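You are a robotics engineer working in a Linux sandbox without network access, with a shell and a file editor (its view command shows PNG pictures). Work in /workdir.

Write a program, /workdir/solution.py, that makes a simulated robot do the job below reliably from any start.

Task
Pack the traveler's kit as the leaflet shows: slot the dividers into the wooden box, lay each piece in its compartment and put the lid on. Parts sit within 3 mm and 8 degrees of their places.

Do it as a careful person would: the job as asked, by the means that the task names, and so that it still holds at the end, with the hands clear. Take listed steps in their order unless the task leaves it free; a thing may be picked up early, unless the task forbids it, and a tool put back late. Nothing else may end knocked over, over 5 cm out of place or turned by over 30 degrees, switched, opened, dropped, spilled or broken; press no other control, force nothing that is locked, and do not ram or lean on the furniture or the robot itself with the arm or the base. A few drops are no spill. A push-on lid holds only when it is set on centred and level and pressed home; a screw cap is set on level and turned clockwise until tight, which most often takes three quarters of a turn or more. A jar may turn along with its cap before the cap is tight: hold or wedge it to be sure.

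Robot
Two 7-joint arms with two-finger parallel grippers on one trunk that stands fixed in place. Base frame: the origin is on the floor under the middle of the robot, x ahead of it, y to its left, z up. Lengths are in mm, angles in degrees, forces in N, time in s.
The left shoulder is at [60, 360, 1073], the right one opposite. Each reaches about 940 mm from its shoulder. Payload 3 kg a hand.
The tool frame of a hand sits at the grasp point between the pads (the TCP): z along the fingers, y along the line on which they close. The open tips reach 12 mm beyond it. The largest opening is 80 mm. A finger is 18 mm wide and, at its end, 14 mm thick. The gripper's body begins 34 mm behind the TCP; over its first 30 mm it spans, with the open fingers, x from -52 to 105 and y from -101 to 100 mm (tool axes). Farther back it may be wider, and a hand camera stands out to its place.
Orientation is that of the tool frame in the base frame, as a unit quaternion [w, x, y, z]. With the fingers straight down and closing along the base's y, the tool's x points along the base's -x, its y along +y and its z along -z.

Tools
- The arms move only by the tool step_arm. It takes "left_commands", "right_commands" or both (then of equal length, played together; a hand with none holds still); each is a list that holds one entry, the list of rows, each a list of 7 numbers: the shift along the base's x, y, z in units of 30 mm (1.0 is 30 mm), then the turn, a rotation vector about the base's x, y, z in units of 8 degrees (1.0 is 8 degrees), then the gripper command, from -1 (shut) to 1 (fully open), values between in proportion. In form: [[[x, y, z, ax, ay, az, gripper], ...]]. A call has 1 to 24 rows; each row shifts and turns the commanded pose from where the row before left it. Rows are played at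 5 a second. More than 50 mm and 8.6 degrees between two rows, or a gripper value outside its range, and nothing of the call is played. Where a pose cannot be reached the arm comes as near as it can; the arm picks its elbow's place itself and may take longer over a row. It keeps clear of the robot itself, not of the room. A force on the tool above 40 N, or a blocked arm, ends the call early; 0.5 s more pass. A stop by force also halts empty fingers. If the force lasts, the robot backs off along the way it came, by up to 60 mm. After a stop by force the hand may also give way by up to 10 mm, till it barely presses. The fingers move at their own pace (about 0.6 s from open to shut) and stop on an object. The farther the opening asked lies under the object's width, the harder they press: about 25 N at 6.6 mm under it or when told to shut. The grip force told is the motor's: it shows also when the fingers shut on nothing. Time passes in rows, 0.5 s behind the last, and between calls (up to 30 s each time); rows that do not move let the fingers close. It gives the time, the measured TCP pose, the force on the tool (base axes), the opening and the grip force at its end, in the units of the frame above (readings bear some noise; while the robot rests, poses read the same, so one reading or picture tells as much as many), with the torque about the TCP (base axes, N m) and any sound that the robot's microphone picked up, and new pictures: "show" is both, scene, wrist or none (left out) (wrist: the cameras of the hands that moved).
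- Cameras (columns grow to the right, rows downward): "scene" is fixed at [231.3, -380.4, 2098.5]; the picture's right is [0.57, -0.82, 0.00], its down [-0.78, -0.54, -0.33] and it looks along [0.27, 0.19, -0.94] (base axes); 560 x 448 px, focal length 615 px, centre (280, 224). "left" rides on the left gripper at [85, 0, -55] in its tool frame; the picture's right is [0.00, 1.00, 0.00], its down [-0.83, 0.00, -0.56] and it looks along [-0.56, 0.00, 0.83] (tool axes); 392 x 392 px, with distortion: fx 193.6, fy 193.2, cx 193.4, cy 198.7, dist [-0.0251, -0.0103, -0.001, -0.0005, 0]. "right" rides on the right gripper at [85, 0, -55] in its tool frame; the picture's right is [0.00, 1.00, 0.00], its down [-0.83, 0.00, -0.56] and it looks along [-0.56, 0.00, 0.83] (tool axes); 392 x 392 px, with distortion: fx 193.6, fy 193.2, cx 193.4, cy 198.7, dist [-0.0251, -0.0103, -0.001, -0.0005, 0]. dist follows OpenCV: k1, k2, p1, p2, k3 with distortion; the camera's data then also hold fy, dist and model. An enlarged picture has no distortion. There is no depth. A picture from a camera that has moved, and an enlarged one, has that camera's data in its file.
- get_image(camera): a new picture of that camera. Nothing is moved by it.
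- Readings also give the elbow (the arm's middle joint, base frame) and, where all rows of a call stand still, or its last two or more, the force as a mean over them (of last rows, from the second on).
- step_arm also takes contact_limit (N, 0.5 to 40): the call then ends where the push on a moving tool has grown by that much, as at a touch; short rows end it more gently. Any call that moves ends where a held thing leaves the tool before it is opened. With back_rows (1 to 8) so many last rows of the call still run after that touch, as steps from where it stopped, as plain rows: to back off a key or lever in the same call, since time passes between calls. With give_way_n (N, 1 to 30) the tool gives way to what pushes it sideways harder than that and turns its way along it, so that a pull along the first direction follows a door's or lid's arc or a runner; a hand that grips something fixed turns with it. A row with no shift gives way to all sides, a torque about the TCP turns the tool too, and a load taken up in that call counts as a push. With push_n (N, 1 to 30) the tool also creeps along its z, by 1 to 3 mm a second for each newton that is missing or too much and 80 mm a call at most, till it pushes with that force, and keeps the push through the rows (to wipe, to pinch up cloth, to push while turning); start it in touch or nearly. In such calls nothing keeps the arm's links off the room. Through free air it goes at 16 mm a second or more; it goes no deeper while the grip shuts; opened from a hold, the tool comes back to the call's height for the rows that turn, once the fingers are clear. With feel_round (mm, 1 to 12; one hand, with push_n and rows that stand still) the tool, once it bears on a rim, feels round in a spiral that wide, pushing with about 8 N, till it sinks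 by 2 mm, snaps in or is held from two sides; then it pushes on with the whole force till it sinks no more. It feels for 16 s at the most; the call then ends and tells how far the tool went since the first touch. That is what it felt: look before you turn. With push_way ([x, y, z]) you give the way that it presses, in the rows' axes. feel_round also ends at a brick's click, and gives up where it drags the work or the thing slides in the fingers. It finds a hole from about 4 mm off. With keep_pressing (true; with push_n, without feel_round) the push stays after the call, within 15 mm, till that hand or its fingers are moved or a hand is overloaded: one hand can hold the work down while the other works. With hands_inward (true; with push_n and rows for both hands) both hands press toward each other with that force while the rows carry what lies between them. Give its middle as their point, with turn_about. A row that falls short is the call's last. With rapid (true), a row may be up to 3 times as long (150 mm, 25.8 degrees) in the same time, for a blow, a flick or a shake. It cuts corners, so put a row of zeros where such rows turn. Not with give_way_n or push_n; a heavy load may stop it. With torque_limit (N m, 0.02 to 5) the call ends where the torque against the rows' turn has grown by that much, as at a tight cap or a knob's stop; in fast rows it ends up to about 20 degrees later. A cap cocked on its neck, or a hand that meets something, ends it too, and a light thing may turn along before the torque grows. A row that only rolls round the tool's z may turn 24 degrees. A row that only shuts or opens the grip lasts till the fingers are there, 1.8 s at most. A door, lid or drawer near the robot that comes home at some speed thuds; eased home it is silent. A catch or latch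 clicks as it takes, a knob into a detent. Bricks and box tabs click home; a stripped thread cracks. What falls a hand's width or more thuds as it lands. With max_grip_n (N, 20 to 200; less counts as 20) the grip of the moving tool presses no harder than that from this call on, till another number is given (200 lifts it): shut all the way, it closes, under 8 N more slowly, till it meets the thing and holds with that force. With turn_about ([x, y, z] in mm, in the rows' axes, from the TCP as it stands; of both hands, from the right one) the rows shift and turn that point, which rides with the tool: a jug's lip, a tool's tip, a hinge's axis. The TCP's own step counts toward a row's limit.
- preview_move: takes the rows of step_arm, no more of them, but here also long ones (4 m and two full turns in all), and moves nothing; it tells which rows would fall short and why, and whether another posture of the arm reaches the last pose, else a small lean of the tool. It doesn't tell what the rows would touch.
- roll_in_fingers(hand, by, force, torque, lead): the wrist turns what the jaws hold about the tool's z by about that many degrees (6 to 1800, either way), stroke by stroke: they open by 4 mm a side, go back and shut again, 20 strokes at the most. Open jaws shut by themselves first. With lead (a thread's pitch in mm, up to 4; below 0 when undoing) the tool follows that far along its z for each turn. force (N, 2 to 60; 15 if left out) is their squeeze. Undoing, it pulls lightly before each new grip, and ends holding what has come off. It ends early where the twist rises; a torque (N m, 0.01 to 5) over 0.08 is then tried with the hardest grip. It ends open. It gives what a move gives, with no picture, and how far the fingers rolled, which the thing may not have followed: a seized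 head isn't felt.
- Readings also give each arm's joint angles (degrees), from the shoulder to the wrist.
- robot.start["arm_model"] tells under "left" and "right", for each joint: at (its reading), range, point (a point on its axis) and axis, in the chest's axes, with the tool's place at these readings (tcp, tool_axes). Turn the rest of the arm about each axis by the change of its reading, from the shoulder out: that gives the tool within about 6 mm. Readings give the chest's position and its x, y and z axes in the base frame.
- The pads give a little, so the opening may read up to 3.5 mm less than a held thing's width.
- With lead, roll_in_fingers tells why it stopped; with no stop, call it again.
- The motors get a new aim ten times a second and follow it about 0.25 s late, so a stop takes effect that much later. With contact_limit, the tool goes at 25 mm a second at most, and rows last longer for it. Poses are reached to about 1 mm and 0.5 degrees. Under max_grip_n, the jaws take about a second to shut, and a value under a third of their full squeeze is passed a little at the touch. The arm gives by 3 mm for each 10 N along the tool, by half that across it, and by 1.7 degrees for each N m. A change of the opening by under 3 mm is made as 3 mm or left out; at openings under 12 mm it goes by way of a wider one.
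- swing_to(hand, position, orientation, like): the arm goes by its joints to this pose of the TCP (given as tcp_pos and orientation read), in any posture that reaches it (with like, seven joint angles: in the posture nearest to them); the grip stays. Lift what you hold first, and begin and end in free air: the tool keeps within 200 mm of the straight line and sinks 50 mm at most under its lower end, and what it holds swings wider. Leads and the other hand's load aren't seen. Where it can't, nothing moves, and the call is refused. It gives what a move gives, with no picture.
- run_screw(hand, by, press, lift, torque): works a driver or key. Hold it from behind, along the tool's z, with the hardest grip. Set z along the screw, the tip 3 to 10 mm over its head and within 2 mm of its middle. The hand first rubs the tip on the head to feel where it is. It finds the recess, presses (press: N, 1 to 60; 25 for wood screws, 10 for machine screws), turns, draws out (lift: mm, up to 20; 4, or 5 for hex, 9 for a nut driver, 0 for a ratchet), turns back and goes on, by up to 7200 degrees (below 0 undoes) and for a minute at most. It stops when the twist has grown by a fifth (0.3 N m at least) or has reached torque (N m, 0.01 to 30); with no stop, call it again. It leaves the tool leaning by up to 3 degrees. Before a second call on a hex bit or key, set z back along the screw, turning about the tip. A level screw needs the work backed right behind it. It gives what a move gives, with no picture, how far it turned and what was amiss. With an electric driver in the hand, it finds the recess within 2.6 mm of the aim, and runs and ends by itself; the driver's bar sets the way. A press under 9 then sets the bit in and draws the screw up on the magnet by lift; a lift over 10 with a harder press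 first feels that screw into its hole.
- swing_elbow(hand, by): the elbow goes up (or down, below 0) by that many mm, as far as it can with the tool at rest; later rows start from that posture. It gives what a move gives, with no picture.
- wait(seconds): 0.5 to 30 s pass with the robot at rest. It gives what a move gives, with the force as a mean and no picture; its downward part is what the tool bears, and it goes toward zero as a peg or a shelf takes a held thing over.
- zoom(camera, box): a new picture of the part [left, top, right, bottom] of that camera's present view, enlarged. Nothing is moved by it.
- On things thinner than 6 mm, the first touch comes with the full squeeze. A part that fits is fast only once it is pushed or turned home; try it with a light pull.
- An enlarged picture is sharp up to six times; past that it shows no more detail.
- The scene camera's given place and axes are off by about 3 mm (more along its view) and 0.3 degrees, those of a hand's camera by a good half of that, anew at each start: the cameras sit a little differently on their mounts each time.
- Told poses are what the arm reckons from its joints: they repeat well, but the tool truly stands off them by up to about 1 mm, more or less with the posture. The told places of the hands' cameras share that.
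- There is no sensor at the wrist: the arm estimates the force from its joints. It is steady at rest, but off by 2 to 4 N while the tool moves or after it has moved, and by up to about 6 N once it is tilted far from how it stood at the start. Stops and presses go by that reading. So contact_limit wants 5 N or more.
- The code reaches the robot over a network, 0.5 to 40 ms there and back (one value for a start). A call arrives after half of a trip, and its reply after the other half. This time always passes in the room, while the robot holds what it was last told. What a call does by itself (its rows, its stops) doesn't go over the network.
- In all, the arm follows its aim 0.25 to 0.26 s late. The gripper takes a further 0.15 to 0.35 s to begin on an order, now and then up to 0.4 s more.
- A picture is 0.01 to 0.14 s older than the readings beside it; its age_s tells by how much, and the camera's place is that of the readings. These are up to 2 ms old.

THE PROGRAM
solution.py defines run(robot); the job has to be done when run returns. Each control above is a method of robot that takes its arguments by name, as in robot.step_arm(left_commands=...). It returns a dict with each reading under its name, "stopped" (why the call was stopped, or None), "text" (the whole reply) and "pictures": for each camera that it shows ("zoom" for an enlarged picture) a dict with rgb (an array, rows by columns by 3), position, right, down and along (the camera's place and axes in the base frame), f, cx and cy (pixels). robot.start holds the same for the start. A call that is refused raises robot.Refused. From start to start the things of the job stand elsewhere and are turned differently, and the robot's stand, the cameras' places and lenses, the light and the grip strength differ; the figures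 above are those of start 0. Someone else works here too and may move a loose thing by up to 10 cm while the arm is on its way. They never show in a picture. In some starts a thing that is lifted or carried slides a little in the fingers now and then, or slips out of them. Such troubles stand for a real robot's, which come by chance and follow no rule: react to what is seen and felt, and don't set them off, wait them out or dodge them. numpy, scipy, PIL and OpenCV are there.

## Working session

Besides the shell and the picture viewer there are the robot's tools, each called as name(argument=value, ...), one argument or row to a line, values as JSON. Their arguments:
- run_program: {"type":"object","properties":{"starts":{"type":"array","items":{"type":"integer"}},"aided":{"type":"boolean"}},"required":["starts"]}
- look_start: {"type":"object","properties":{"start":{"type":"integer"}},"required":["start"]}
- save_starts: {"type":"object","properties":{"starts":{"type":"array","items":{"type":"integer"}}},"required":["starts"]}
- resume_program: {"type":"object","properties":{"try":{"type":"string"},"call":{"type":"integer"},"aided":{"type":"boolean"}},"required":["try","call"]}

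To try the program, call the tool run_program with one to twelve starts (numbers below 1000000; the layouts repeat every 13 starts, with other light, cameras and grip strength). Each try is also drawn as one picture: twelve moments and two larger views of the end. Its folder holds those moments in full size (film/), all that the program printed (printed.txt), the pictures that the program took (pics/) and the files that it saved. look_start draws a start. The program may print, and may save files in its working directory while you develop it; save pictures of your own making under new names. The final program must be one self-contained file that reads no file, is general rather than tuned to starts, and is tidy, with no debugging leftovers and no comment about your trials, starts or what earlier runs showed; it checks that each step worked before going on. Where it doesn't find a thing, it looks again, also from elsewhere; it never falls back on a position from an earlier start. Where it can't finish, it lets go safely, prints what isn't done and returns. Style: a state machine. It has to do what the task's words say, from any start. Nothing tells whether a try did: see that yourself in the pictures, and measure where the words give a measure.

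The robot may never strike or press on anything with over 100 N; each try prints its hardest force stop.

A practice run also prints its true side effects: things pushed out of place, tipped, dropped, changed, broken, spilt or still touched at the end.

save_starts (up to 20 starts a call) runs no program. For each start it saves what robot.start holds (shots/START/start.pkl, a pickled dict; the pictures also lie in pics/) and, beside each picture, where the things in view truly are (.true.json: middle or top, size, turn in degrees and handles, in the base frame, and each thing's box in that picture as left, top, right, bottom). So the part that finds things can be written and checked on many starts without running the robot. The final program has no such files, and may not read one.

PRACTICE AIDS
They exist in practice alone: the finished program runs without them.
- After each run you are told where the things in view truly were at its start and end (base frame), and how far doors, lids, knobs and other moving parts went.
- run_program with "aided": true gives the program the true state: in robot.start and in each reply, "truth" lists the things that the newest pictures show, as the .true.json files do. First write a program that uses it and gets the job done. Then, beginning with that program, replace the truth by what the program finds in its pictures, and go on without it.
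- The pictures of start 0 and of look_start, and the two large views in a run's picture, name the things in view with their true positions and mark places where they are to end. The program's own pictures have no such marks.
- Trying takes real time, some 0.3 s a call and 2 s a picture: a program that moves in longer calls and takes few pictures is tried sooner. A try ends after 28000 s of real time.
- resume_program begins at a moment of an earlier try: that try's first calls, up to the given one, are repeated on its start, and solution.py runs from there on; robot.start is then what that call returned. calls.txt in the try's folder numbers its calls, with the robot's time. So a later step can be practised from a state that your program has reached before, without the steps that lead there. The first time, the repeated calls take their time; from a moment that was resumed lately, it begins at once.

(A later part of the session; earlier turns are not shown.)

```bash
cd /workdir; cp -r dev dev_ctx10 2>/dev/null; wc -l dev/p?.py; cat dev/build.sh; cat dev/p5.py
```

```text
   106 dev/p0.py
   175 dev/p1.py
   455 dev/p2.py
   517 dev/p3.py
   192 dev/p4.py
   723 dev/p5.py
  2168 total
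#!/bin/bash
# usage: build.sh [final | dbg [experiment.py]]
cd /workdir/dev
if [ "$1" = final ]; then cat p[0-9].py > ../solution.py; else cat p[0-9].py dbg.py $2 > ../solution.py; fi
python3 -c "import ast;ast.parse(open('/workdir/solution.py').read())" && wc -l ../solution.py


# ---------------------------------------------------------------------------------- the job

PARK = {"left": (430, 430, 1050), "right": (480, -340, 1020)}
OUTLOOKS = [[(568, 37, 1085, 38), (673, -161, 1085, 18), (705, -382, 1085, -2)],
            [(560, 110, 1050, 25), (690, -40, 1050, 0), (720, -230, 1050, 10), (690, -380, 1050, -25)]]
SEARCH_ORDER = ["lid", "divider rest", "pink tickets", "stamp box", "teal tape", "red tape", "tree tin",
                "manila tags", "key rest", "bee tin"]
MEETING = frame((650, -10, 930), -155)  # where the left hand holds a fallen divider out to the right one
REST_SLOTS, REST_FLOOR, KEY_BED = (34, 0, -34), 4, 11
UNDER_RIM = 30.0
SEEN = 0.45
MOST_SETBACKS, MOST_ATTEMPTS = 25, 16


def sideways(name, off):
    """How far a divider's worse end lies beside its slot."""
    return abs(off[1, 3]) + abs(off[1, 0]) * KINDS[name].size[0] / 2


def seated(name, held):
    """A thing's pose in the tool frame once the pads have centred and squared it."""
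    held = held.copy()
    if not KINDS[name].round and name != "lid":
        held = held @ frame(yaw=-wrap(np.degrees(np.arctan2(held[1, 0], held[1, 1])), 90))
    held[1, 3] = 0
    return held


class Packer:
    """The job as a state machine: each state is a method that returns the next one."""

    def __init__(self, robot):
        self.left, self.right = Arm(robot, "left"), Arm(robot, "right")
        self.arms = {"left": self.left, "right": self.right}
        self.arm = self.left
        self.world = None
        self.todo, self.unchecked, self.passed = list(PLACES), [], set()
        self.arranged, self.box_goal, self.to_clear = False, None, []
        self.name = self.move = self.deliver = None  # the thing at hand, its move and the state that ends this
        self.held = self.first_sight = self.taken_at = None
        self.hitches = 0  # setbacks since the held thing was taken
        self.setbacks, self.attempts, self.corrections, self.doubts = Counter(), Counter(), Counter(), Counter()

    # ---- moving and looking

    def park(self):
        self.arm.travel(upright(*PARK[self.arm.hand], 0))

    def use(self, hand):
        if self.arm is not self.arms[hand]:
            self.park()
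            self.arm = self.arms[hand]

    def vantage(self, point, height, beyond=45.0):
        """An upright pose within reach and clear of the wall from which the camera sees the point from above."""
        shoulder, yaw = SHOULDERS[self.arm.hand], bearing(self.arm.hand, point)
        far = np.linalg.norm(point[:2] - shoulder[:2])
        radius = min(far + beyond, 770)
        x, y, _ = shoulder + radius * heading(yaw)
        y = max(y, self.world.wall + 130)
        return upright(x, y, TABLE + max(height, 1.4 * (far - radius + 85) - 55), yaw)

    def screens(self, name):
        """What may hide part of that thing: the box, the dividers and a piece that lies on it."""
        hiding = ["box", *DIVIDERS, *self.on_top(name)]
        return [(pose, KINDS[other].blocks) for other, pose in self.world.poses.items()
                if other != name and other in hiding]

    def masked(self, view):
        """The view, less what the hand holds."""
        if self.held is not None:
            view.screens.append((self.arm.pose @ self.held, KINDS[self.name].blocks))
        return view

    def require(self, name, quality, claim="where it was"):
        """Insists that a fit bears the claim out; each time it did not, a little less will do."""
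        if quality < SEEN - 0.06 * min(self.doubts[name], 3):
            self.doubts[name] += 1
            raise Setback(f"the {name} is not {claim}")

    def packed(self):
        return [name for name in PLACES if name not in self.todo]

    def on_top(self, name):
        return [top for top in self.packed() if LIES_ON.get(top) == name]

    def set_box(self, pose):
        self.world.poses["box"] = laid_on(TABLE, pose)
        self.world.poses.update({name: self.world.place(name) for name in self.packed()})

    def check_box(self, shift=6.0, turn=3.0, leniency=-0.1):
        """Measures the box anew; returns its pose as the camera sees it."""
        fittings = [name for name in self.packed() if name in DIVIDERS]
        view = self.masked(self.arm.look())
        pose, quality = fit([view], "box", self.world.poses["box"], shift, turn, 2, fittings=fittings)
        self.require("box", quality + leniency)
        self.set_box(pose)
        return pose

    def box_stands(self):
        """Whether the box still stands on the table, about where it did."""
        try:
            self.check_box()
        except Setback:
            return False
        return True

    def calibrate_on(self, name, pose):
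        """Finds how the camera sits on its mount; returns the pictures and the thing's pose."""
        spot = self.vantage(pose[:3, 3], 150, beyond=0)
        views = []
        for turn in (-50, 40, 130):
            self.arm.travel(upright(*spot[:2, 3], TABLE + 150, bearing(self.arm.hand, spot[:3, 3]) + turn))
            views.append(self.arm.look(corners_of(name, pose), 0.05))
        rough = [fit([view], name, pose, 14, 4, 6)[0] for view in views]
        pose = frame((*np.median([p[:2, 3] for p in rough], axis=0), pose[2, 3]), yaw_of(rough[1]))
        pose, mount, quality = calibrate(views, name, pose)
        if quality < 0.6:
            raise Setback(f"the {self.arm.hand} camera could not be checked on the {name}")
        self.arm.mount[:], self.arm.calibrated = mount, True
        return views, pose

    def find_borders(self, views):
        """Finds the table's wooden trim, in front and at the wall, and the foot of the leaflet."""
        wood, white = colour_map(views, "wood", TABLE), colour_map(views, "white", TABLE)
        near = border(wood, grid(span(500, 640, 2), [-150]), span(168, 192, 1), span(-250, 250, 10))
        right = border(wood, grid([720], span(-700, -440, 2)), [yaw_of(near) + 90], span(-130, 130, 5))
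        far = border(white, grid(span(880, 1020, 2), span(-260, -60, 20)), span(-12, 12, 1), span(-170, 170, 5))
        self.world = World({}, {"near": near, "right": right, "far": far})
        self.right.wall = self.world.wall

    def find_box(self, views, before):
        """The box's pose, the right way round; before is where it last stood, if that is known."""
        fittings = [name for name in self.packed() if name in DIVIDERS]
        box, _ = search(views, KINDS["box"], self.world.inset > 0)
        box, quality = fit(views, "box", box, 14, 6, 4, fittings=fittings if before is None else ())
        if quality < SEEN:
            raise Setback("the box was not found")
        box = laid_on(TABLE, box)
        if before is not None:
            return same_way(box, before)
        close, box = self.calibrate_on("box", box)
        return box @ frame(yaw=180 * (end_sign(close, "box", box, [(box, WALLS)]) < 0))

    def find_dividers(self, views, rest, names):
        """Which of these dividers stand in which slot of their rest."""
        best = (0, {})
        for turned in (rest, rest @ frame(yaw=90)):
            fits = {(name, slot): fit(views, name, turned @ frame((0, slot, REST_FLOOR)), 7, 3)
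                    for name in names for slot in REST_SLOTS}
            for slots in itertools.permutations(REST_SLOTS, len(names)):
                chosen = {name: fits[name, slot] for name, slot in zip(names, slots)}
                merit = sum(chosen[name][1] * (1 + rank / 100) for rank, name in enumerate(names))  # last ones first
                best = max(best, (merit, chosen), key=lambda entry: entry[0])
        return {name: pose for name, (pose, quality) in best[1].items() if quality > SEEN - 0.05}

    def find_things(self, views, wanted, known):
        """Looks for each thing where it is known to have been, then all over the table."""
        poses, free = self.world.poses, np.uint8(self.world.inset > 0)
        paint(free, footprint("box", poses["box"], 8), 0)

        def confirm(name, guess, least):
            pose, quality = fit(views, name, guess, 6, 6 if KINDS[name].turn else 0)
            if quality > least:
                poses[name] = pose
                paint(free, footprint(name, pose, 10), 0)
            return quality > least

        names = [name for name in SEARCH_ORDER if name in wanted or "rest" in name]
        stayed = [name for name in names if name in known and confirm(name, laid_on(TABLE, known[name]), 0.55)]
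        for name in [name for name in names if name not in stayed]:
            untried = free.copy()
            for _ in range(3):
                guess, match = search(views, KINDS[name], untried > 0)
                if match < 0.3 or confirm(name, guess, 0.25):
                    break
                paint(untried, footprint(name, guess, 10), 0)
        dividers = [name for name in DIVIDERS if name in wanted]
        if dividers and "divider rest" in poses:
            poses.update(self.find_dividers(views, poses["divider rest"], dividers))
        if "key" in wanted and "key rest" in poses:  # too thin to be seen from afar; a close look comes later
            set_aside = "key" in known and known["key"][2, 3] < TABLE + 3 and self.name != "key"
            poses["key"] = known["key"] if set_aside else shifted(poses["key rest"], KEY_BED * UP)

    def find_stray(self, name, last):
        """Looks closely from two sides round where a thing was last; it may have fallen on top of others."""
        last, views = laid_on(TABLE, last), []
        area = apply(last, at_height(disc(max(KINDS[name].size[0], 160) + 80), 0))
        for side in (-45, 45):
            self.arm.travel(self.vantage(apply(last, (0, side, 0)), 190))
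            views.append(self.masked(self.arm.look(area, 0)))
        others, screens = self.world.without(name), self.screens(name)
        tries = rummage(views, name, last, np.maximum(others.relief(0) - 2, TABLE), screens)
        tries = [(pose, 0 if others.stands_at(pose) else quality) for pose, quality in tries]
        pose, quality = best_of(tries, views, name, screens)
        if quality > SEEN:
            self.world.poses[name] = laid_on(TABLE, pose) if pose[2, 3] < TABLE + 3 and lean_of(pose) < 4 else pose

    def pinpoint(self, name, guess):
        """Looks closely at a thing, and wider if it lies well off the guess; returns its pose and fit."""
        screens = self.screens(name)
        view = self.arm.look(corners_of(name, guess), 0.25 if name in PIECES else 0.1)
        if lies_flat(guess):
            return fit([view], name, guess, 5, 3, screens=screens)
        if name in DIVIDERS and inside(self.world.poses["box"], guess):  # the walls hide its ends
            return fit([view], name, guess, (0, 6), 8, screens=screens)
        first = best_of([identify([view], name, guess, 7, screens)], [view], name, screens)
        if name not in PIECES or first[1] > 0.8:
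            return first
        view = self.arm.look(corners_of(name, guess), 0.6)
        nearby = paint(np.zeros(SHAPE, np.uint8), apply(guess, at_height(oblong(36, 36), 0)), 1)
        found = same_way(search([view], KINDS[name], nearby > 0, guess[2, 3])[0], guess)
        tries = [identify([view], name, start, 12, screens) for start in (guess, found)]
        second = best_of(tries, [view], name, screens)
        return first if first[1] > second[1] else second

    def inspect(self, name):
        """Goes to where a thing was last seen and finds how it lies."""
        self.arm.travel(self.vantage(self.world.poses[name][:3, 3], 140 if name in PIECES else 170))
        pose, quality = self.pinpoint(name, self.world.poses[name])
        self.require(name, quality)
        self.world.poses[name] = pose

    def sight_held(self, guess):
        """A view of the held thing, and its pose in the tool frame as seen there."""
        arm, name = self.arm, self.name
        view = arm.look(corners_of(name, arm.pose @ guess), 0.2)
        seen, quality = fit_held([view], name, arm.pose, guess)
        self.require(name, quality + 0.1, "seen in the fingers")
        return view, seen

    def follow_piece(self):
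        """Takes note if the held piece has slid. Its depth is seen with a steady error, so only a change counts."""
        first_view, first = self.first_sight
        view, seen = self.sight_held(first)
        slip = seen @ inverse(first)
        if "tin" in self.name:  # it only fits into its compartment as it was taken
            if self.doubts["seal"] < 3 and seal_moved(first_view, view, self.held):
                self.doubts["seal"] += 1
                raise Setback(f"the {self.name} has moved in the fingers")
        elif np.linalg.norm(slip[:3, 3]) > 1.5 or abs(rotation_vector(slip[:3, :3])[1]) > 3:
            self.held = seated(self.name, slip @ self.held)

    def follow_divider(self):
        """Takes note where the held divider's end is, right under the camera; returns how far it has sunk."""
        arm, (length, _, height), sunk = self.arm, KINDS[self.name].size, 0.0
        end = np.array([np.sign(self.held[0, 0]) * length / 2, 0, height])
        for window in (16, 7):
            view = arm.look(apply(arm.pose @ self.held, end + grid([-window, window], [0], [0])), 0.2)
            seen, quality = fit_held([view], self.name, arm.pose, self.held)
            if quality > SEEN - 0.1:
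                along, _, sunk = apply(seen, end) - apply(self.held, end)
                self.held = shifted(self.held, (along, 0, 0))
        return sunk

    def line_up(self):
        """Brings the held divider over its slots. False if it hangs so low that it keeps pushing the box along."""
        for _ in range(2):
            self.check_box(9)
            place = self.place_of_held()
            off = inverse(place) @ self.arm.pose @ self.held
            self.held = self.held @ frame((-off[0, 3], 0, 0))  # lengthwise the walls have centred it
            if sideways(self.name, off) < 2.5:
                return True
            self.arm.move(self.tool_for(place, UNDER_RIM))
        return False

    def sight_place(self, name):
        """A packed thing's place as the camera sees it; that of a piece is told by the walls right round it."""
        box = self.check_box()
        if name in PIECES:
            view = self.arm.look(apply(box @ frame((*PLACES[name][:2, 3], RIM)), at_height(oblong(96, 80), 0)), 0.05)
            closer, quality = fit([view], "box", box, 3, 0, fittings=DIVIDERS)
            box = closer if quality > SEEN else box
        return box @ PLACES[name]

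    def tool_for(self, place, height=0.0, turn=0.0):
< truncated lines 293-420 >
..."] < 2 and world.without("box").fetching(name):
                self.doubts["room"] += 1
                self.box_goal, self.to_clear = world.box_goal(self.todo, name) or (None, [])
                if self.box_goal is not None:
                    return self.choose
            self.move = world.pulling(name) if not ways or self.doubts["way"] else None
            if self.move:
                self.arranged = self.box_goal is None
                return self.drag
        if name == "first short divider" and world.packing(twin := "second short divider"):
            world.poses[name], world.poses[twin] = world.poses[twin], world.poses[name]
            return self.choose
        blocker = world.blocker(name)
        if not blocker:
            self.doubts["way"] += 1
            raise Setback(f"no way to the {name} was found")
        self.to_clear[:0] = [blocker, name] if self.box_goal is not None else [blocker]
        return self.choose

    def slide_box(self):
        """Pulls the box by a wall to where all its places can be reached."""
        self.use("right")
        arm = self.arm
        self.arm.travel(self.vantage(self.world.poses["box"][:3, 3], 170, 0))
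        self.check_box()
        move = self.world.sliding(self.box_goal)
        if not move:
            raise Setback("no way to the box was found")
        arm.opening = move.opening
        self.arm.travel(aloft(move.take))
        self.check_box(8, leniency=0.25)
        if arm.touch(move.take, 8) > 2.5 or not 3 < arm.grip(0) < 8:
            raise Setback("the fingers did not get the box's wall")
        arm.move(move.leave, 6, 1.5)
        arm.grip(move.opening)
        self.set_box(self.box_goal)
        self.box_goal = None
        self.arm.travel(self.vantage(self.world.poses["box"][:3, 3], 170, 0))
        self.check_box(15, 8)
        return self.choose

    def hover(self):
        """Goes over the thing at hand and sees once more that it is there; returns its pose and the tool's for it."""
        arm, name, move = self.arm, self.name, self.move
        pose = self.world.poses[name]
        arm.opening = max(move.opening, 40)
        self.arm.travel(aloft(shifted(move.take, 35 * UP)))
        view = arm.look(corners_of(name, pose), 0.25)
        shift, turn = (0, 5) if name in DIVIDERS else 5, 4 if KINDS[name].turn else 0
        seen, quality = fit([view], name, pose, shift, turn, screens=self.screens(name))
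        self.require(name, quality + 0.1)
        if name in PIECES and end_sign([view], name, seen) < 0:
            raise Setback(f"the {name} lies the other way round")
        arm.opening = move.opening
        take = seen @ inverse(pose) @ move.take
        arm.move(shifted(take, 18 * UP), 20)
        return seen, take

    def grasp(self):
        """Shuts the fingers on the thing at hand; returns its pose in the tool frame."""
        arm, name = self.arm, self.name
        seen, take = self.hover()
        if arm.touch(take, 10) > (4 if lies_flat(seen) else 2.5):
            raise Setback(f"the fingers met something on their way down to the {name}")
        if arm.grip(0) < (15 if lies_flat(seen) else 1):
            raise Setback(f"the fingers found no {name}")
        face = upper_face(seen) if lies_flat(seen) else frame()
        return seated(name, inverse(arm.pose) @ seen @ face) @ inverse(face)

    def fetch(self):
        """Grasps the thing at hand and lifts it."""
        arm, name, held = self.arm, self.name, self.grasp()
        if self.deliver == self.lay:
            self.first_sight = self.sight_held(held)
        self.held, self.taken_at, self.hitches = held, arm.pose, 0
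        in_box = inside(self.world.poses["box"], self.world.poses.pop(name))
        arm.rise(15, 5)
        if self.deliver == self.level and in_box and not self.box_stands():
            arm.touch(self.taken_at, 10)
            self.let_go(16)
            raise Setback(f"the {name} is wedged in the box")
        return self.deliver

    def hand_over(self):
        """Turns the fallen divider upright with the left hand, and has the right one take it from above."""
        left, right, name = self.left, self.right, self.name
        lay_at = self.taken_at @ self.held
        left.travel(upright(*MEETING[:3, 3], twist_of(left.aim)), 25)
        offer = max((MEETING @ frame(yaw=yaw) @ inverse(self.held) for yaw in (0, 180)),
                    key=lambda tool: tool[:3, 2] @ MEETING[:3, 1])
        left.swing(offer, LEFT_SIDEWAYS)
        pinch, standing = self.move, left.pose @ self.held
        self.move = self.world.having(**{name: standing}).packing(name, giver=left.pose) or pinch
        if self.move is pinch:
            raise Setback(f"no way to take the {name} over was found")
        self.arm, self.world.poses[name] = right, standing
        try:
            right.travel(shifted(self.move.take, 120 * UP))
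            held = self.grasp()
        except Setback:
            right.grip(30)
            right.rise(120)
            self.move = pinch
            self.use("left")
            raise
        finally:
            del self.world.poses[name]
        left.grip(40, 3)
        self.held, self.taken_at = held, laid_on(lay_at[2, 3], lay_at) @ inverse(held)
        left.move(left.aim @ frame((0, 0, -120)), 25)
        right.move(shifted(right.aim, (0, -120, 0)), 25)
        left.travel(upright(*PARK["left"], 0))
        return self.level

    def drag(self):
        """Presses the fingertips on a piece and draws it along."""
        arm, name, move = self.arm, self.name, self.move
        pose = self.world.poses[name]
        arm.opening = move.opening
        self.arm.travel(shifted(move.take, 12 * UP))
        if not 1.5 < arm.touch(shifted(move.take, -12 * UP), 5, 3) < 16.5:
            raise Setback(f"the fingertips did not meet the {name}")
        arm.press(move.leave @ inverse(move.take) @ shifted(move.take, (arm.aim[2, 3] - move.take[2, 3]) * UP), 8)
        self.world.poses[name] = laid_on(pose[2, 3], arm.pose @ inverse(move.take) @ pose)
        arm.rise(12, 6)
        return self.choose

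    def stage(self):
        """Sets the held piece down where it can be taken better."""
        arm, leave = self.arm, self.move.leave
        self.arm.travel(shifted(leave, 15 * UP), 25)
        arm.touch(shifted(leave, 0.5 * UP), 6)
        self.let_go(self.move.opening)
        self.world.poses[self.name] = laid_on(TABLE, self.world.poses[self.name])
        return self.choose

    def level(self):
        """Stands the held divider on a wall of the box: that squares it in the fingers and tells how low it hangs."""
        self.attempts[self.name] += 1
        if self.attempts[self.name] > MOST_ATTEMPTS:
            return self.finish
        place, box = self.place_of_held(), self.world.poses["box"]
        spots = grid([0], [-70.5, 70.5], [RIM]) if self.name == "long divider" else grid([-115.5, 115.5], [0], [RIM])
        wall = min((shifted(place, spot - place[:3, 3]) for spot in apply(box, spots)),
                   key=lambda wall: strain("right", self.tool_for(wall)) + reach_to(wall) / 1000)
        self.arm.travel(self.tool_for(wall, 28), 25)
        hang = self.arm.touch(self.tool_for(wall, -12), 12) - 12
        if not -8 < hang < 10:
            raise Setback(f"the {self.name} did not meet the box's wall")
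        self.held = self.held @ frame((0, 0, -hang))
        return self.slot

    def slot(self):
        """Brings the held divider in askew, straightens it under the rim and lowers it into its slots."""
        arm, name = self.arm, self.name
        skew = (20 if name == "long divider" else 26) * np.sign(winding(arm.hand, self.move.leave))
        self.arm.travel(self.tool_for(self.place_of_held(), 62, skew) @ frame((-22, 0, 0)), 25)
        if self.follow_divider() > 1.5:
            return self.level
        self.check_box()
        place = self.place_of_held()
        arm.move(self.tool_for(place, 46, skew), 10, 4)
        if arm.touch(self.tool_for(place, UNDER_RIM, skew), 6) > 2:
            return self.level
        turns = skew * np.linspace(1, 0, 13) ** 1.5
        arm.follow([self.tool_for(place, UNDER_RIM, turn) for turn in turns])
        for aside in (0, 1.2, -1.2):
            if not self.line_up():
                break
            place = self.place_of_held() @ frame((0, aside, 0))
            arm.move(self.tool_for(place, 26))
            short = arm.touch(self.tool_for(place, -5), 9, 3) - 5
            if short > 3:
                arm.move(self.tool_for(place, UNDER_RIM), 5)
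                if self.box_stands():
                    continue
                short = arm.touch(self.tool_for(place, -8), 20, 3) - 8  # it is stuck, and the box came up with it
            self.let_go(16)
            self.world.poses[name] = place
            if short < 3:
                self.done_with(name)
            return self.choose
        arm.follow([self.tool_for(self.place_of_held(), UNDER_RIM, turn) for turn in turns[::-1]])
        return self.level

    def lay(self):
        """Lowers the held piece into its compartment as far as the fingers fit, and lets it go."""
        arm, name = self.arm, self.name
        self.arm.travel(aloft(self.tool_for(self.place_of_held())), 25)
        self.follow_piece()
        self.check_box()
        pose, place = arm.pose @ self.held, self.place_of_held()
        middle = apply(pose, (0, 0, KINDS[name].size[2] / 2))
        turn = wrap(yaw_of(place) - yaw_of(pose))
        release = frame(place[:3, 3], turn) @ frame(-middle) @ arm.pose
        release[:3, :3] = upright(0, 0, 0, twist_of(release))[:3, :3]
        release[2, 3] = place[2, 3] + KINDS[name].size[2] - HOLDS[name][0] + TIP + HOLDS[name][1]
        arm.move(shifted(release, (TABLE + RIM + TIP + 16 - release[2, 3]) * UP), 10)
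        arm.touch(release, 6)
        self.let_go(KINDS[name].size[1] + 1.5 if name != "key" else 14)
        self.done_with(name)
        arm.rise(25, 10)
        return self.choose

    def verify(self):
        """Measures how a packed thing lies, and has it set right if it is off."""
        name = self.name = self.unchecked[0]
        self.arm.travel(aloft(self.arm.aim))
        self.arm.opening = 80
        self.arm.travel(self.vantage(self.world.place(name)[:3, 3], 140 if name in PIECES else 170))
        place = self.sight_place(name)
        pose, quality = self.pinpoint(name, place)
        if quality < SEEN - 0.1:
            self.not_done(name)
            raise Setback(f"the {name} is not in its compartment")
        off = inverse(place) @ pose
        if name in DIVIDERS:
            error = sideways(name, off) / 4
        else:
            error = max(np.linalg.norm(off[:2, 3]) / 3, abs(yaw_of(off)) / 8 * ("tape" not in name))
        place, retake = self.world.place(name), name in DIVIDERS or name in LIES_ON
        self.world.poses[name], self.move = place @ off, None
        exacting = name in PIECES and self.corrections[name] < 3
        if error > ((0.7 if name in self.passed else 0.6) if exacting else 1):
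            self.corrections[name] += 1
            if self.corrections[name] > MOST_ATTEMPTS / 2:
                return self.finish
            stubborn = "tin" in name and self.corrections[name] > 1  # a tin may follow the fingers' turn only in part
            turn = yaw_of(off) * (1 if "tape" in name else -1 if stubborn else 0)
            goals = between(place @ frame(yaw=turn), place @ off, 3)[:2]  # all the way, or else half of it
            self.move = self.world.packing(name) if retake else self.world.dragging(name, goals)
        if self.move and retake:
            self.not_done(name)
        elif self.move:
            self.unchecked += self.on_top(name)
            return self.drag
        elif error > 1:
            raise Setback(f"the {name} can't be reached in its compartment")
        else:
            self.passed.add(self.unchecked.pop(0))
        return self.choose

    def fit_lid(self):
        """Lowers the lid onto the box till it is felt to be home."""
        arm = self.arm
        for _ in range(3):
            self.arm.travel(self.world.peephole(arm.hand, self.tool_for(self.place_of_held(), 35), self.held), 20)
            self.held = self.sight_held(self.held)[1]
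            self.check_box()
            place = self.place_of_held()
            arm.move(self.tool_for(place, 16), 15)
            arm.move(self.tool_for(place, 11), 15)
            if arm.touch(self.tool_for(place, -4), 9, 3) - 4 < 2:
                self.let_go(self.move.opening)
                self.world.poses["lid"] = place
                return self.verify_lid
            arm.move(self.tool_for(place, 20), 5)
        raise Setback("the lid did not go home")

    def verify_lid(self):
        """Sees whether the lid lies level on the box; if not, it is taken up again."""
        arm, place = self.arm, self.world.poses["lid"]
        arm.rise(30, 10)
        arm.opening = 80
        self.arm.travel(self.vantage(place[:3, 3], 190, 0))
        pose, quality = fit([arm.look(corners_of("lid", place), 0.1)], "lid", place, 6, 3, 7, 3)
        off = inverse(place) @ pose
        if quality < SEEN:
            raise Setback("the lid is not on the box")
        self.world.poses["lid"] = pose
        if off[2, 3] < 3 and lean_of(off) < 1.5:
            self.todo.remove("lid")
        return self.choose

    def put_back(self):
        self.set_down()
        return self.survey

    def recover(self):
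        """Gets clear after a setback, and finds out whether the fingers still hold their thing."""
        arm, name = self.arm, self.name
        self.setbacks[name] += 1
        excess = sum(self.setbacks.values()) - MOST_SETBACKS
        if excess > 0:
            return self.finish if excess < 3 else None
        if self.held is not None and arm.grip(0, 3) < 1:
            self.let_go(self.move.opening)
            if name in PIECES and np.linalg.norm((self.world.poses[name] - self.world.place(name))[:2, 3]) < 25:
                self.done_with(name)
                return self.choose
        if self.held is None:
            arm.grip(max(arm.width + 8, arm.opening) if arm.opening < 1 else arm.opening)
        arm.move(aloft(arm.aim), 10)
        if self.held is None:
            return self.survey
        self.hitches += 1
        return self.survey if name in DIVIDERS and arm is self.right else self.put_back

    def finish(self):
        """Frees the hand and takes it out of the way."""
        if self.held is not None:
            self.set_down()
        self.park()
        return None


def run(robot):
    packer = Packer(robot)
    state = packer.begin
    while state:
        try:
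            state = state()
        except (Setback, robot.Refused) as setback:
            print(f"Setback: {setback}.")
            state = packer.recover
    if packer.todo or packer.unchecked:
        print("Not done:", ", ".join(packer.unchecked + packer.todo))
```

```bash
cd /workdir; sed -n 285,425p dev/p5.py; cat dev/dbg.py; cat dev/inj1.py
```

```text
        places = [self.world.place(self.name) @ frame(yaw=yaw) for yaw in own_turns(self.name)]
        return min(places, key=lambda place: abs(wrap(yaw_of(place) - yaw_of(self.move.leave @ self.held))))

    def let_go(self, opening):
        self.world.poses[self.name], self.held = self.arm.pose @ self.held, None
        self.arm.grip(opening, 3)

    def set_down(self):
        """Returns the held thing to where it was taken."""
        arm = self.arm
        for aside in (0, 1.2, -1.2):
            spot = self.taken_at @ frame((0, aside, 0))
            self.arm.travel(shifted(spot, 20 * UP), 25)
            if arm.touch(spot, 8) < 4:
                break
        self.let_go(self.move.opening)

    def done_with(self, name):
        """Counts a thing as packed but not yet checked; before the lid goes on, all pieces are checked again."""
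        self.todo.remove(name)
        self.unchecked.insert(0, name)
        if self.todo == ["lid"]:
            self.unchecked += [other for other in PIECES[::-1] if other not in (name, "teal tape")]
        self.set_box(self.world.poses["box"])

    def not_done(self, name):
        self.unchecked = []
        self.passed.discard(name)
        self.todo = [other for other in PLACES if other in self.todo or other == name]

    # ---- states

    def begin(self):
        self.use("right")
        return self.survey

    def survey(self):
        """Finds the table's borders and all things that are not yet packed."""
        if self.held is None:
            self.use("right")
            self.arm.opening = 80
        name, known, views = self.name, self.world.poses if self.world else {}, []
        wanted = [other for other in self.todo if self.held is None or other != name]
        for outlooks in OUTLOOKS:
            for outlook in outlooks:
                self.arm.travel(upright(*outlook))
                views.append(self.masked(self.arm.zoom(78, 0, 230)))
            if not known:
                self.find_borders(views)
            box = self.find_box(views, known.get("box"))
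            if not known:  # more exactly, now that the camera's mount is known
                self.find_borders(views)
            self.world.poses = {}
            self.set_box(box)
            self.find_things(views, wanted, known)
            for other in [other for other in wanted if other in known and other in (name, *DIVIDERS)]:
                if other == "key" or other not in self.world.poses:
                    self.find_stray(other, known[other])
                elif other == name != "lid" and self.setbacks[name] > 2:  # it may not lie as things do at first
                    self.find_stray(name, self.world.poses[name])
            known = {**known, **self.world.poses}
            missing = [other for other in wanted if other not in self.world.poses]
            if not missing:
                break
        else:
            self.world.poses = known
            raise Setback(f"the {missing[0]} was not found")
        if "long divider" in wanted:
            self.inspect("long divider")
        self.arranged = False
        if self.held is None:
            return self.choose
        within_reach = np.isfinite(strain(self.arm.hand, self.tool_for(self.place_of_held())))
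        return self.deliver if within_reach and self.hitches < 3 else self.put_back

    def choose(self):
        """Picks the next step and the thing for it."""
        if self.unchecked:
            return self.verify
        if not self.todo:
            return self.finish
        if not self.arranged:
            self.arranged, self.box_goal, self.to_clear = True, None, []
            if not self.world.serves(self.todo, 2):
                plan = self.world.box_goal(self.todo) or self.world.box_goal(self.todo[:1])
                self.box_goal, self.to_clear = plan or (None, [])
        if self.box_goal is not None and not self.to_clear:
            return self.slide_box
        clearing = bool(self.to_clear)
        self.name = self.to_clear.pop(0) if clearing else self.todo[0]
        self.attempts[self.name] += 1
        if self.attempts[self.name] > MOST_ATTEMPTS:
            return self.finish
        if self.name != "lid":
            self.inspect(self.name)
        return self.plan_clearing if clearing else self.plan_packing

    def plan_packing(self):
        """Finds a way to take the thing straight to its place."""
        name = self.name
        self.move = self.world.packing(name)
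        if not self.move:
            return self.plan_clearing
        self.use(self.move.hand)
        if name == "lid" and not self.arm.calibrated:
            self.world.poses[name] = self.calibrate_on(name, self.world.poses[name])[1]
            return self.plan_packing
        if name in DIVIDERS:
            self.deliver = self.hand_over if lies_flat(self.world.poses[name]) else self.level
        else:
            self.deliver = self.fit_lid if name == "lid" else self.lay
        return self.fetch

    def plan_clearing(self):
        """Finds a way to get a piece to a better spot, or names another that has to go first."""
        name, world = self.name, self.world
        if name in PIECES and not inside(world.poses["box"], world.poses[name]):
            self.move = world.staging(name, self.box_goal)
            if self.move:
                self.deliver = self.stage
                return self.fetch
            ways = world.fetching(name)
            if not ways and self.box_goal is None and self.doubts["room"] < 2 and world.without("box").fetching(name):
                self.doubts["room"] += 1
                self.box_goal, self.to_clear = world.box_goal(self.todo, name) or (None, [])
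                if self.box_goal is not None:
                    return self.choose
            self.move = world.pulling(name) if not ways or self.doubts["way"] else None
            if self.move:
                self.arranged = self.box_goal is None
                return self.drag
        if name == "first short divider" and world.packing(twin := "second short divider"):
            world.poses[name], world.poses[twin] = world.poses[twin], world.poses[name]
            return self.choose
        blocker = world.blocker(name)
        if not blocker:
            self.doubts["way"] += 1
            raise Setback(f"no way to the {name} was found")
        self.to_clear[:0] = [blocker, name] if self.box_goal is not None else [blocker]
        return self.choose



# ======== development logging ========
import pickle, traceback, time as _time
_LOG = {'pics': [], 'fits': []}
_NOW = {'truth': None, 't': 0}
_f = open('log.txt', 'w')
def _p(*a):
    print('%6.1f' % _NOW['t'], *a, file=_f, flush=True)
_TN = {'box':'keepsake box','lid':'keepsake box lid','divider rest':'divider rest','key rest':'key rest','long divider':'long divider','first short divider':'short divider','second short divider':'short divider','bee tin':'bee seal tin','tree tin':'tree seal tin','teal tape':'teal washi tape','stamp box':'postage stamp box','pink tickets':'pink ticket bundle','manila tags':'manila tag bundle','red tape':'red washi tape','key':'little brass key'}
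_OUT = []
_INJ = []
def print(*a, file=None, flush=False):
    import builtins
    if file is None:
        _p('>>', *a); _OUT.append(('%.0f ' % _NOW['t'] if 'Setb' in str(a[0]) else '') + ' '.join(map(str, a))[:110])
    else: builtins.print(*a, file=file, flush=flush)
class _Spy:
    def __init__(s, r): s.r = r; s.start = r.start; s.Refused = r.Refused; s.n = 0
    def __getattr__(s, k):
        def call(**kw):
            P = _NOW.get('P')
            if k == 'step_arm' and P is not None and P.held is not None and _INJ and P.name == _INJ[0][0] and _NOW['state'] == _INJ[0][1]:
                _INJ[0][2] -= len(kw[P.arm.hand + '_commands'][0])
                if _INJ[0][2] <= 0:
                    h = P.arm.hand + '_commands'; rows = kw[h][0]; rows = rows[:max(len(rows) + _INJ[0][2], 1)]
                    _p('INJECT', _INJ.pop(0)); w = P.arm.width
                    s.r.step_arm(**{h: [rows + [[0] * 6 + [(w + 9) / 40 - 1]] * 3]})
                    rep = s.r.step_arm(**{h: [[[0] * 6 + [-1]] * 3]}); s.n += 2
                    rep['stopped'] = 'the held thing left the tool'; _NOW['t'] = rep['t']
                    return rep
            try: rep = getattr(s.r, k)(**kw); s.n += 1
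            except s.Refused as e: _p('REFUSED', k, e); raise
            _NOW['t'] = rep.get('t', _NOW['t'])
            if rep.get('truth'): _NOW['truth'] = rep['truth']
            if k not in ('zoom', 'preview_move', 'wait'):
                h = kw.get('hand') or ('left' if 'left_commands' in kw else 'right')
                rows = kw.get(h + '_commands', [[]])[0]
                w, x, y, z = rep[h + '_orientation']; R = Rotation.from_quat([x, y, z, w]).as_matrix()
                _p(f"#{s.n} {k[:5]} {h[0]} n{len(rows)}", rep[h + '_tcp_pos'], 'yaw %.1f lean %.1f' % (np.degrees(np.arctan2(-R[0, 1], R[1, 1])), lean_of(R)), 'w', rep[h + '_width'], 'F', rep[h + '_ft_force'], 'q', np.round([*rep[h + '_joint angles'], rep[h + '_elbow'][1]]).astype(int).tolist(), {a: b for a, b in kw.items() if 'commands' not in a and a not in ('hand', 'position', 'orientation', 'like')} or '', rep['stopped'] or ('SHORT ' + rep['text'].split('as the arm can')[1][:90] if 'out of reach' in rep['text'] else ''), [l for l in rep['text'].split('\n') if 'sound' in l or 'heard' in l] or '')
            return rep
        return call
_vi = View.__init__
def _vinit(s, picture, tool, opening, mount):
    _vi(s, picture, tool, opening, mount); s.id = len(_LOG['pics'])
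    d = {k: v for k, v in picture.items() if k != 'rgb'}
    d.update(png=cv2.imencode('.png', picture['rgb'])[1], tcp=tool[:3, 3].copy(), R=tool[:3, :3].copy(), w=opening, truth=_NOW['truth'], t=_NOW['t'])
    _LOG['pics'].append(d)
View.__init__ = _vinit
_fit = fit
_QUIET = [0]
def _tr(name, pose, views):
    c = apply(pose, (0, 0, KINDS[name].size[2] / 2))
    L = [t for t in (_LOG['pics'][views[-1].id]['truth'] or []) if t['name'] == _TN.get(name) and 'size' in t]
    if not L: return ''
    t = min(L, key=lambda t: np.linalg.norm(c - t['centre']))
    return 'err %s %.1f tilt %s' % (np.round(c - t['centre'], 1), wrap(yaw_of(pose) - t['yaw']), t['tilt'])
def _rec(kind, views, name, pose, out, q, a, k):
    _LOG['fits'].append(dict(kind=kind, name=name, views=[v.id for v in views], mount=views[0].mount.copy(), init=pose, out=out, q=q, a=a, k=k))
    d = inverse(pose) @ out
    _p(f"  {kind}{len(_LOG['fits'])-1} {name} v{[v.id for v in views]} q{q:.2f}", np.round(out[:3, 3], 1), '%.1f/%.1f' % (yaw_of(out), lean_of(out)), 'moved', np.round(d[:3, 3], 1), '%.1f' % yaw_of(d), _tr(name, out, views))
def fit(views, name, pose, *a, **k):
    out, q = _fit(views, name, pose, *a, **k)
    if not _QUIET[0]: _rec('fit', views, name, pose, out, q, a, k)
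    return out, q
_fh = fit_held
def fit_held(views, name, tool, held, *a, **k):
    out, q = _fh(views, name, tool, held, *a, **k)
    _rec('held', views, name, tool @ held, tool @ out, q, a, k)
    _LOG['fits'][-1].update(tool=tool, held=held)
    d = out @ inverse(held); _p('     slip xyz', np.round(d[:3, 3], 1), 'pitch %.1f' % rotation_vector(d[:3, :3])[1])
    return out, q
_identify = identify
def identify(views, name, pose, *a, **k):
    _QUIET[0] += 1
    try: out, q = _identify(views, name, pose, *a, **k)
    finally: _QUIET[0] -= 1
    _rec('ident', views, name, pose, out, q, a, k)
    return out, q
_fd = Packer.find_dividers
def _find(s, *a, **k):
    _QUIET[0] += 1
    try: r = _fd(s, *a, **k)
    finally: _QUIET[0] -= 1
    _p('  dividers', {n[:5]: np.round([*p[:2, 3], yaw_of(p)]).tolist() for n, p in r.items()}); return r
Packer.find_dividers = _find
_rum = rummage
def rummage(views, name, start, *a):
    _QUIET[0] += 1
    try: tries = _rum(views, name, start, *a)
    finally: _QUIET[0] -= 1
    _LOG.setdefault('rum', []).append(dict(name=name, views=[v.id for v in views], mount=views[0].mount.copy(), start=start, poses=dict(_NOW['P'].world.poses), ground=a[0].astype(np.float16), screens=a[1]))
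    for flat in (0, 1):
        some = [t for t in tries if lies_flat(t[0]) == flat]
        if some: out, q = best_of(some, views, name, a[1]); _rec('rummage', views, name, start, out, q, (), {})
    return tries
_es = end_sign
def end_sign(views, name, pose, *a):
    v = _es(views, name, pose, *a); _p('  sign', name, round(v, 3)); return v
_sm = seal_moved
def seal_moved(*a):
    v = _sm(*a); _p('  seal moved', v); return v
_cal = calibrate
def calibrate(views, name, pose):
    r = _cal(views, name, pose); _p('  cal', np.round(r[1][:3, 3], 2), np.round(rotation_vector(r[1][:3, :3]), 2), round(r[2], 2), _tr(name, r[0], views)); return r
def _wrap_state(n):
    f = getattr(Packer, n)
    def g(s):
        _p('STATE', n, s.name or ''); _NOW['P'] = s; _NOW['state'] = n
        try: return f(s)
        except Setback as e: _p('SETBACK', e); raise
    g.__name__ = n; setattr(Packer, n, g)
_src = [n for n in Packer.__dict__ if callable(Packer.__dict__[n]) and Packer.__dict__[n].__code__.co_argcount == 1 and not (Packer.__dict__[n].__code__.co_flags & 12) and n not in ('park','glance','packed','follow_piece','follow_divider','place_of_held','hover','set_down','line_up','box_stands','grasp') and not n.startswith('_')]
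for _n in _src: _wrap_state(_n)
MOST_SETBACKS = 6
_mp = Packer.pinpoint
def _mp2(s, name, place):
    pose, q = _mp(s, name, place)
    if _NOW['state'] == 'verify':
        off = inverse(place) @ pose
        if q < SEEN - 0.1: print(name[:6], 'unseen')
        else:
            _p('  off', name, off[:3, 3].round(1), '%.1f lean %.1f' % (yaw_of(off), lean_of(off)))
            if name in PIECES and (np.hypot(*off[:2, 3]) > 1.95 or abs(yaw_of(off)) > 5.2): print('%.0f' % _NOW['t'], name[:4], off[:2, 3].round(1), round(yaw_of(off)))
    return pose, q
Packer.pinpoint = _mp2
_run = run
def run(robot):
    import builtins
    t0 = _time.process_time()
    try: (globals().get('experiment') or _run)(_Spy(robot))
    except Exception:
        _p(traceback.format_exc()); _OUT.append(traceback.format_exc()[-300:])
    finally:
        pickle.dump(_LOG, open('log.pkl', 'wb'))
        builtins.print('\n'.join(_OUT)[-1200:]); builtins.print('pics', len(_LOG['pics']), 'cpu %.0f' % (_time.process_time() - t0))
MOST_SETBACKS = 14
_run0 = _run
def experiment(robot):
    rng = np.random.default_rng(int(abs(robot.start['left_tcp_pos'][0]) * 10 + abs(robot.start['right_tcp_pos'][1]) * 1000))
    _INJ.append(['long divider', 'slot', int(rng.integers(9, 16))])
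    _INJ.append([['bee tin', 'tree tin', 'teal tape'][rng.integers(3)], 'lay', int(rng.integers(3, 16))])
    _INJ.append(['key', 'lay', int(rng.integers(2, 9))])
    _INJ.append(['lid', 'fit_lid', int(rng.integers(2, 8))])
    print(str(_INJ))
    _run0(robot)
```

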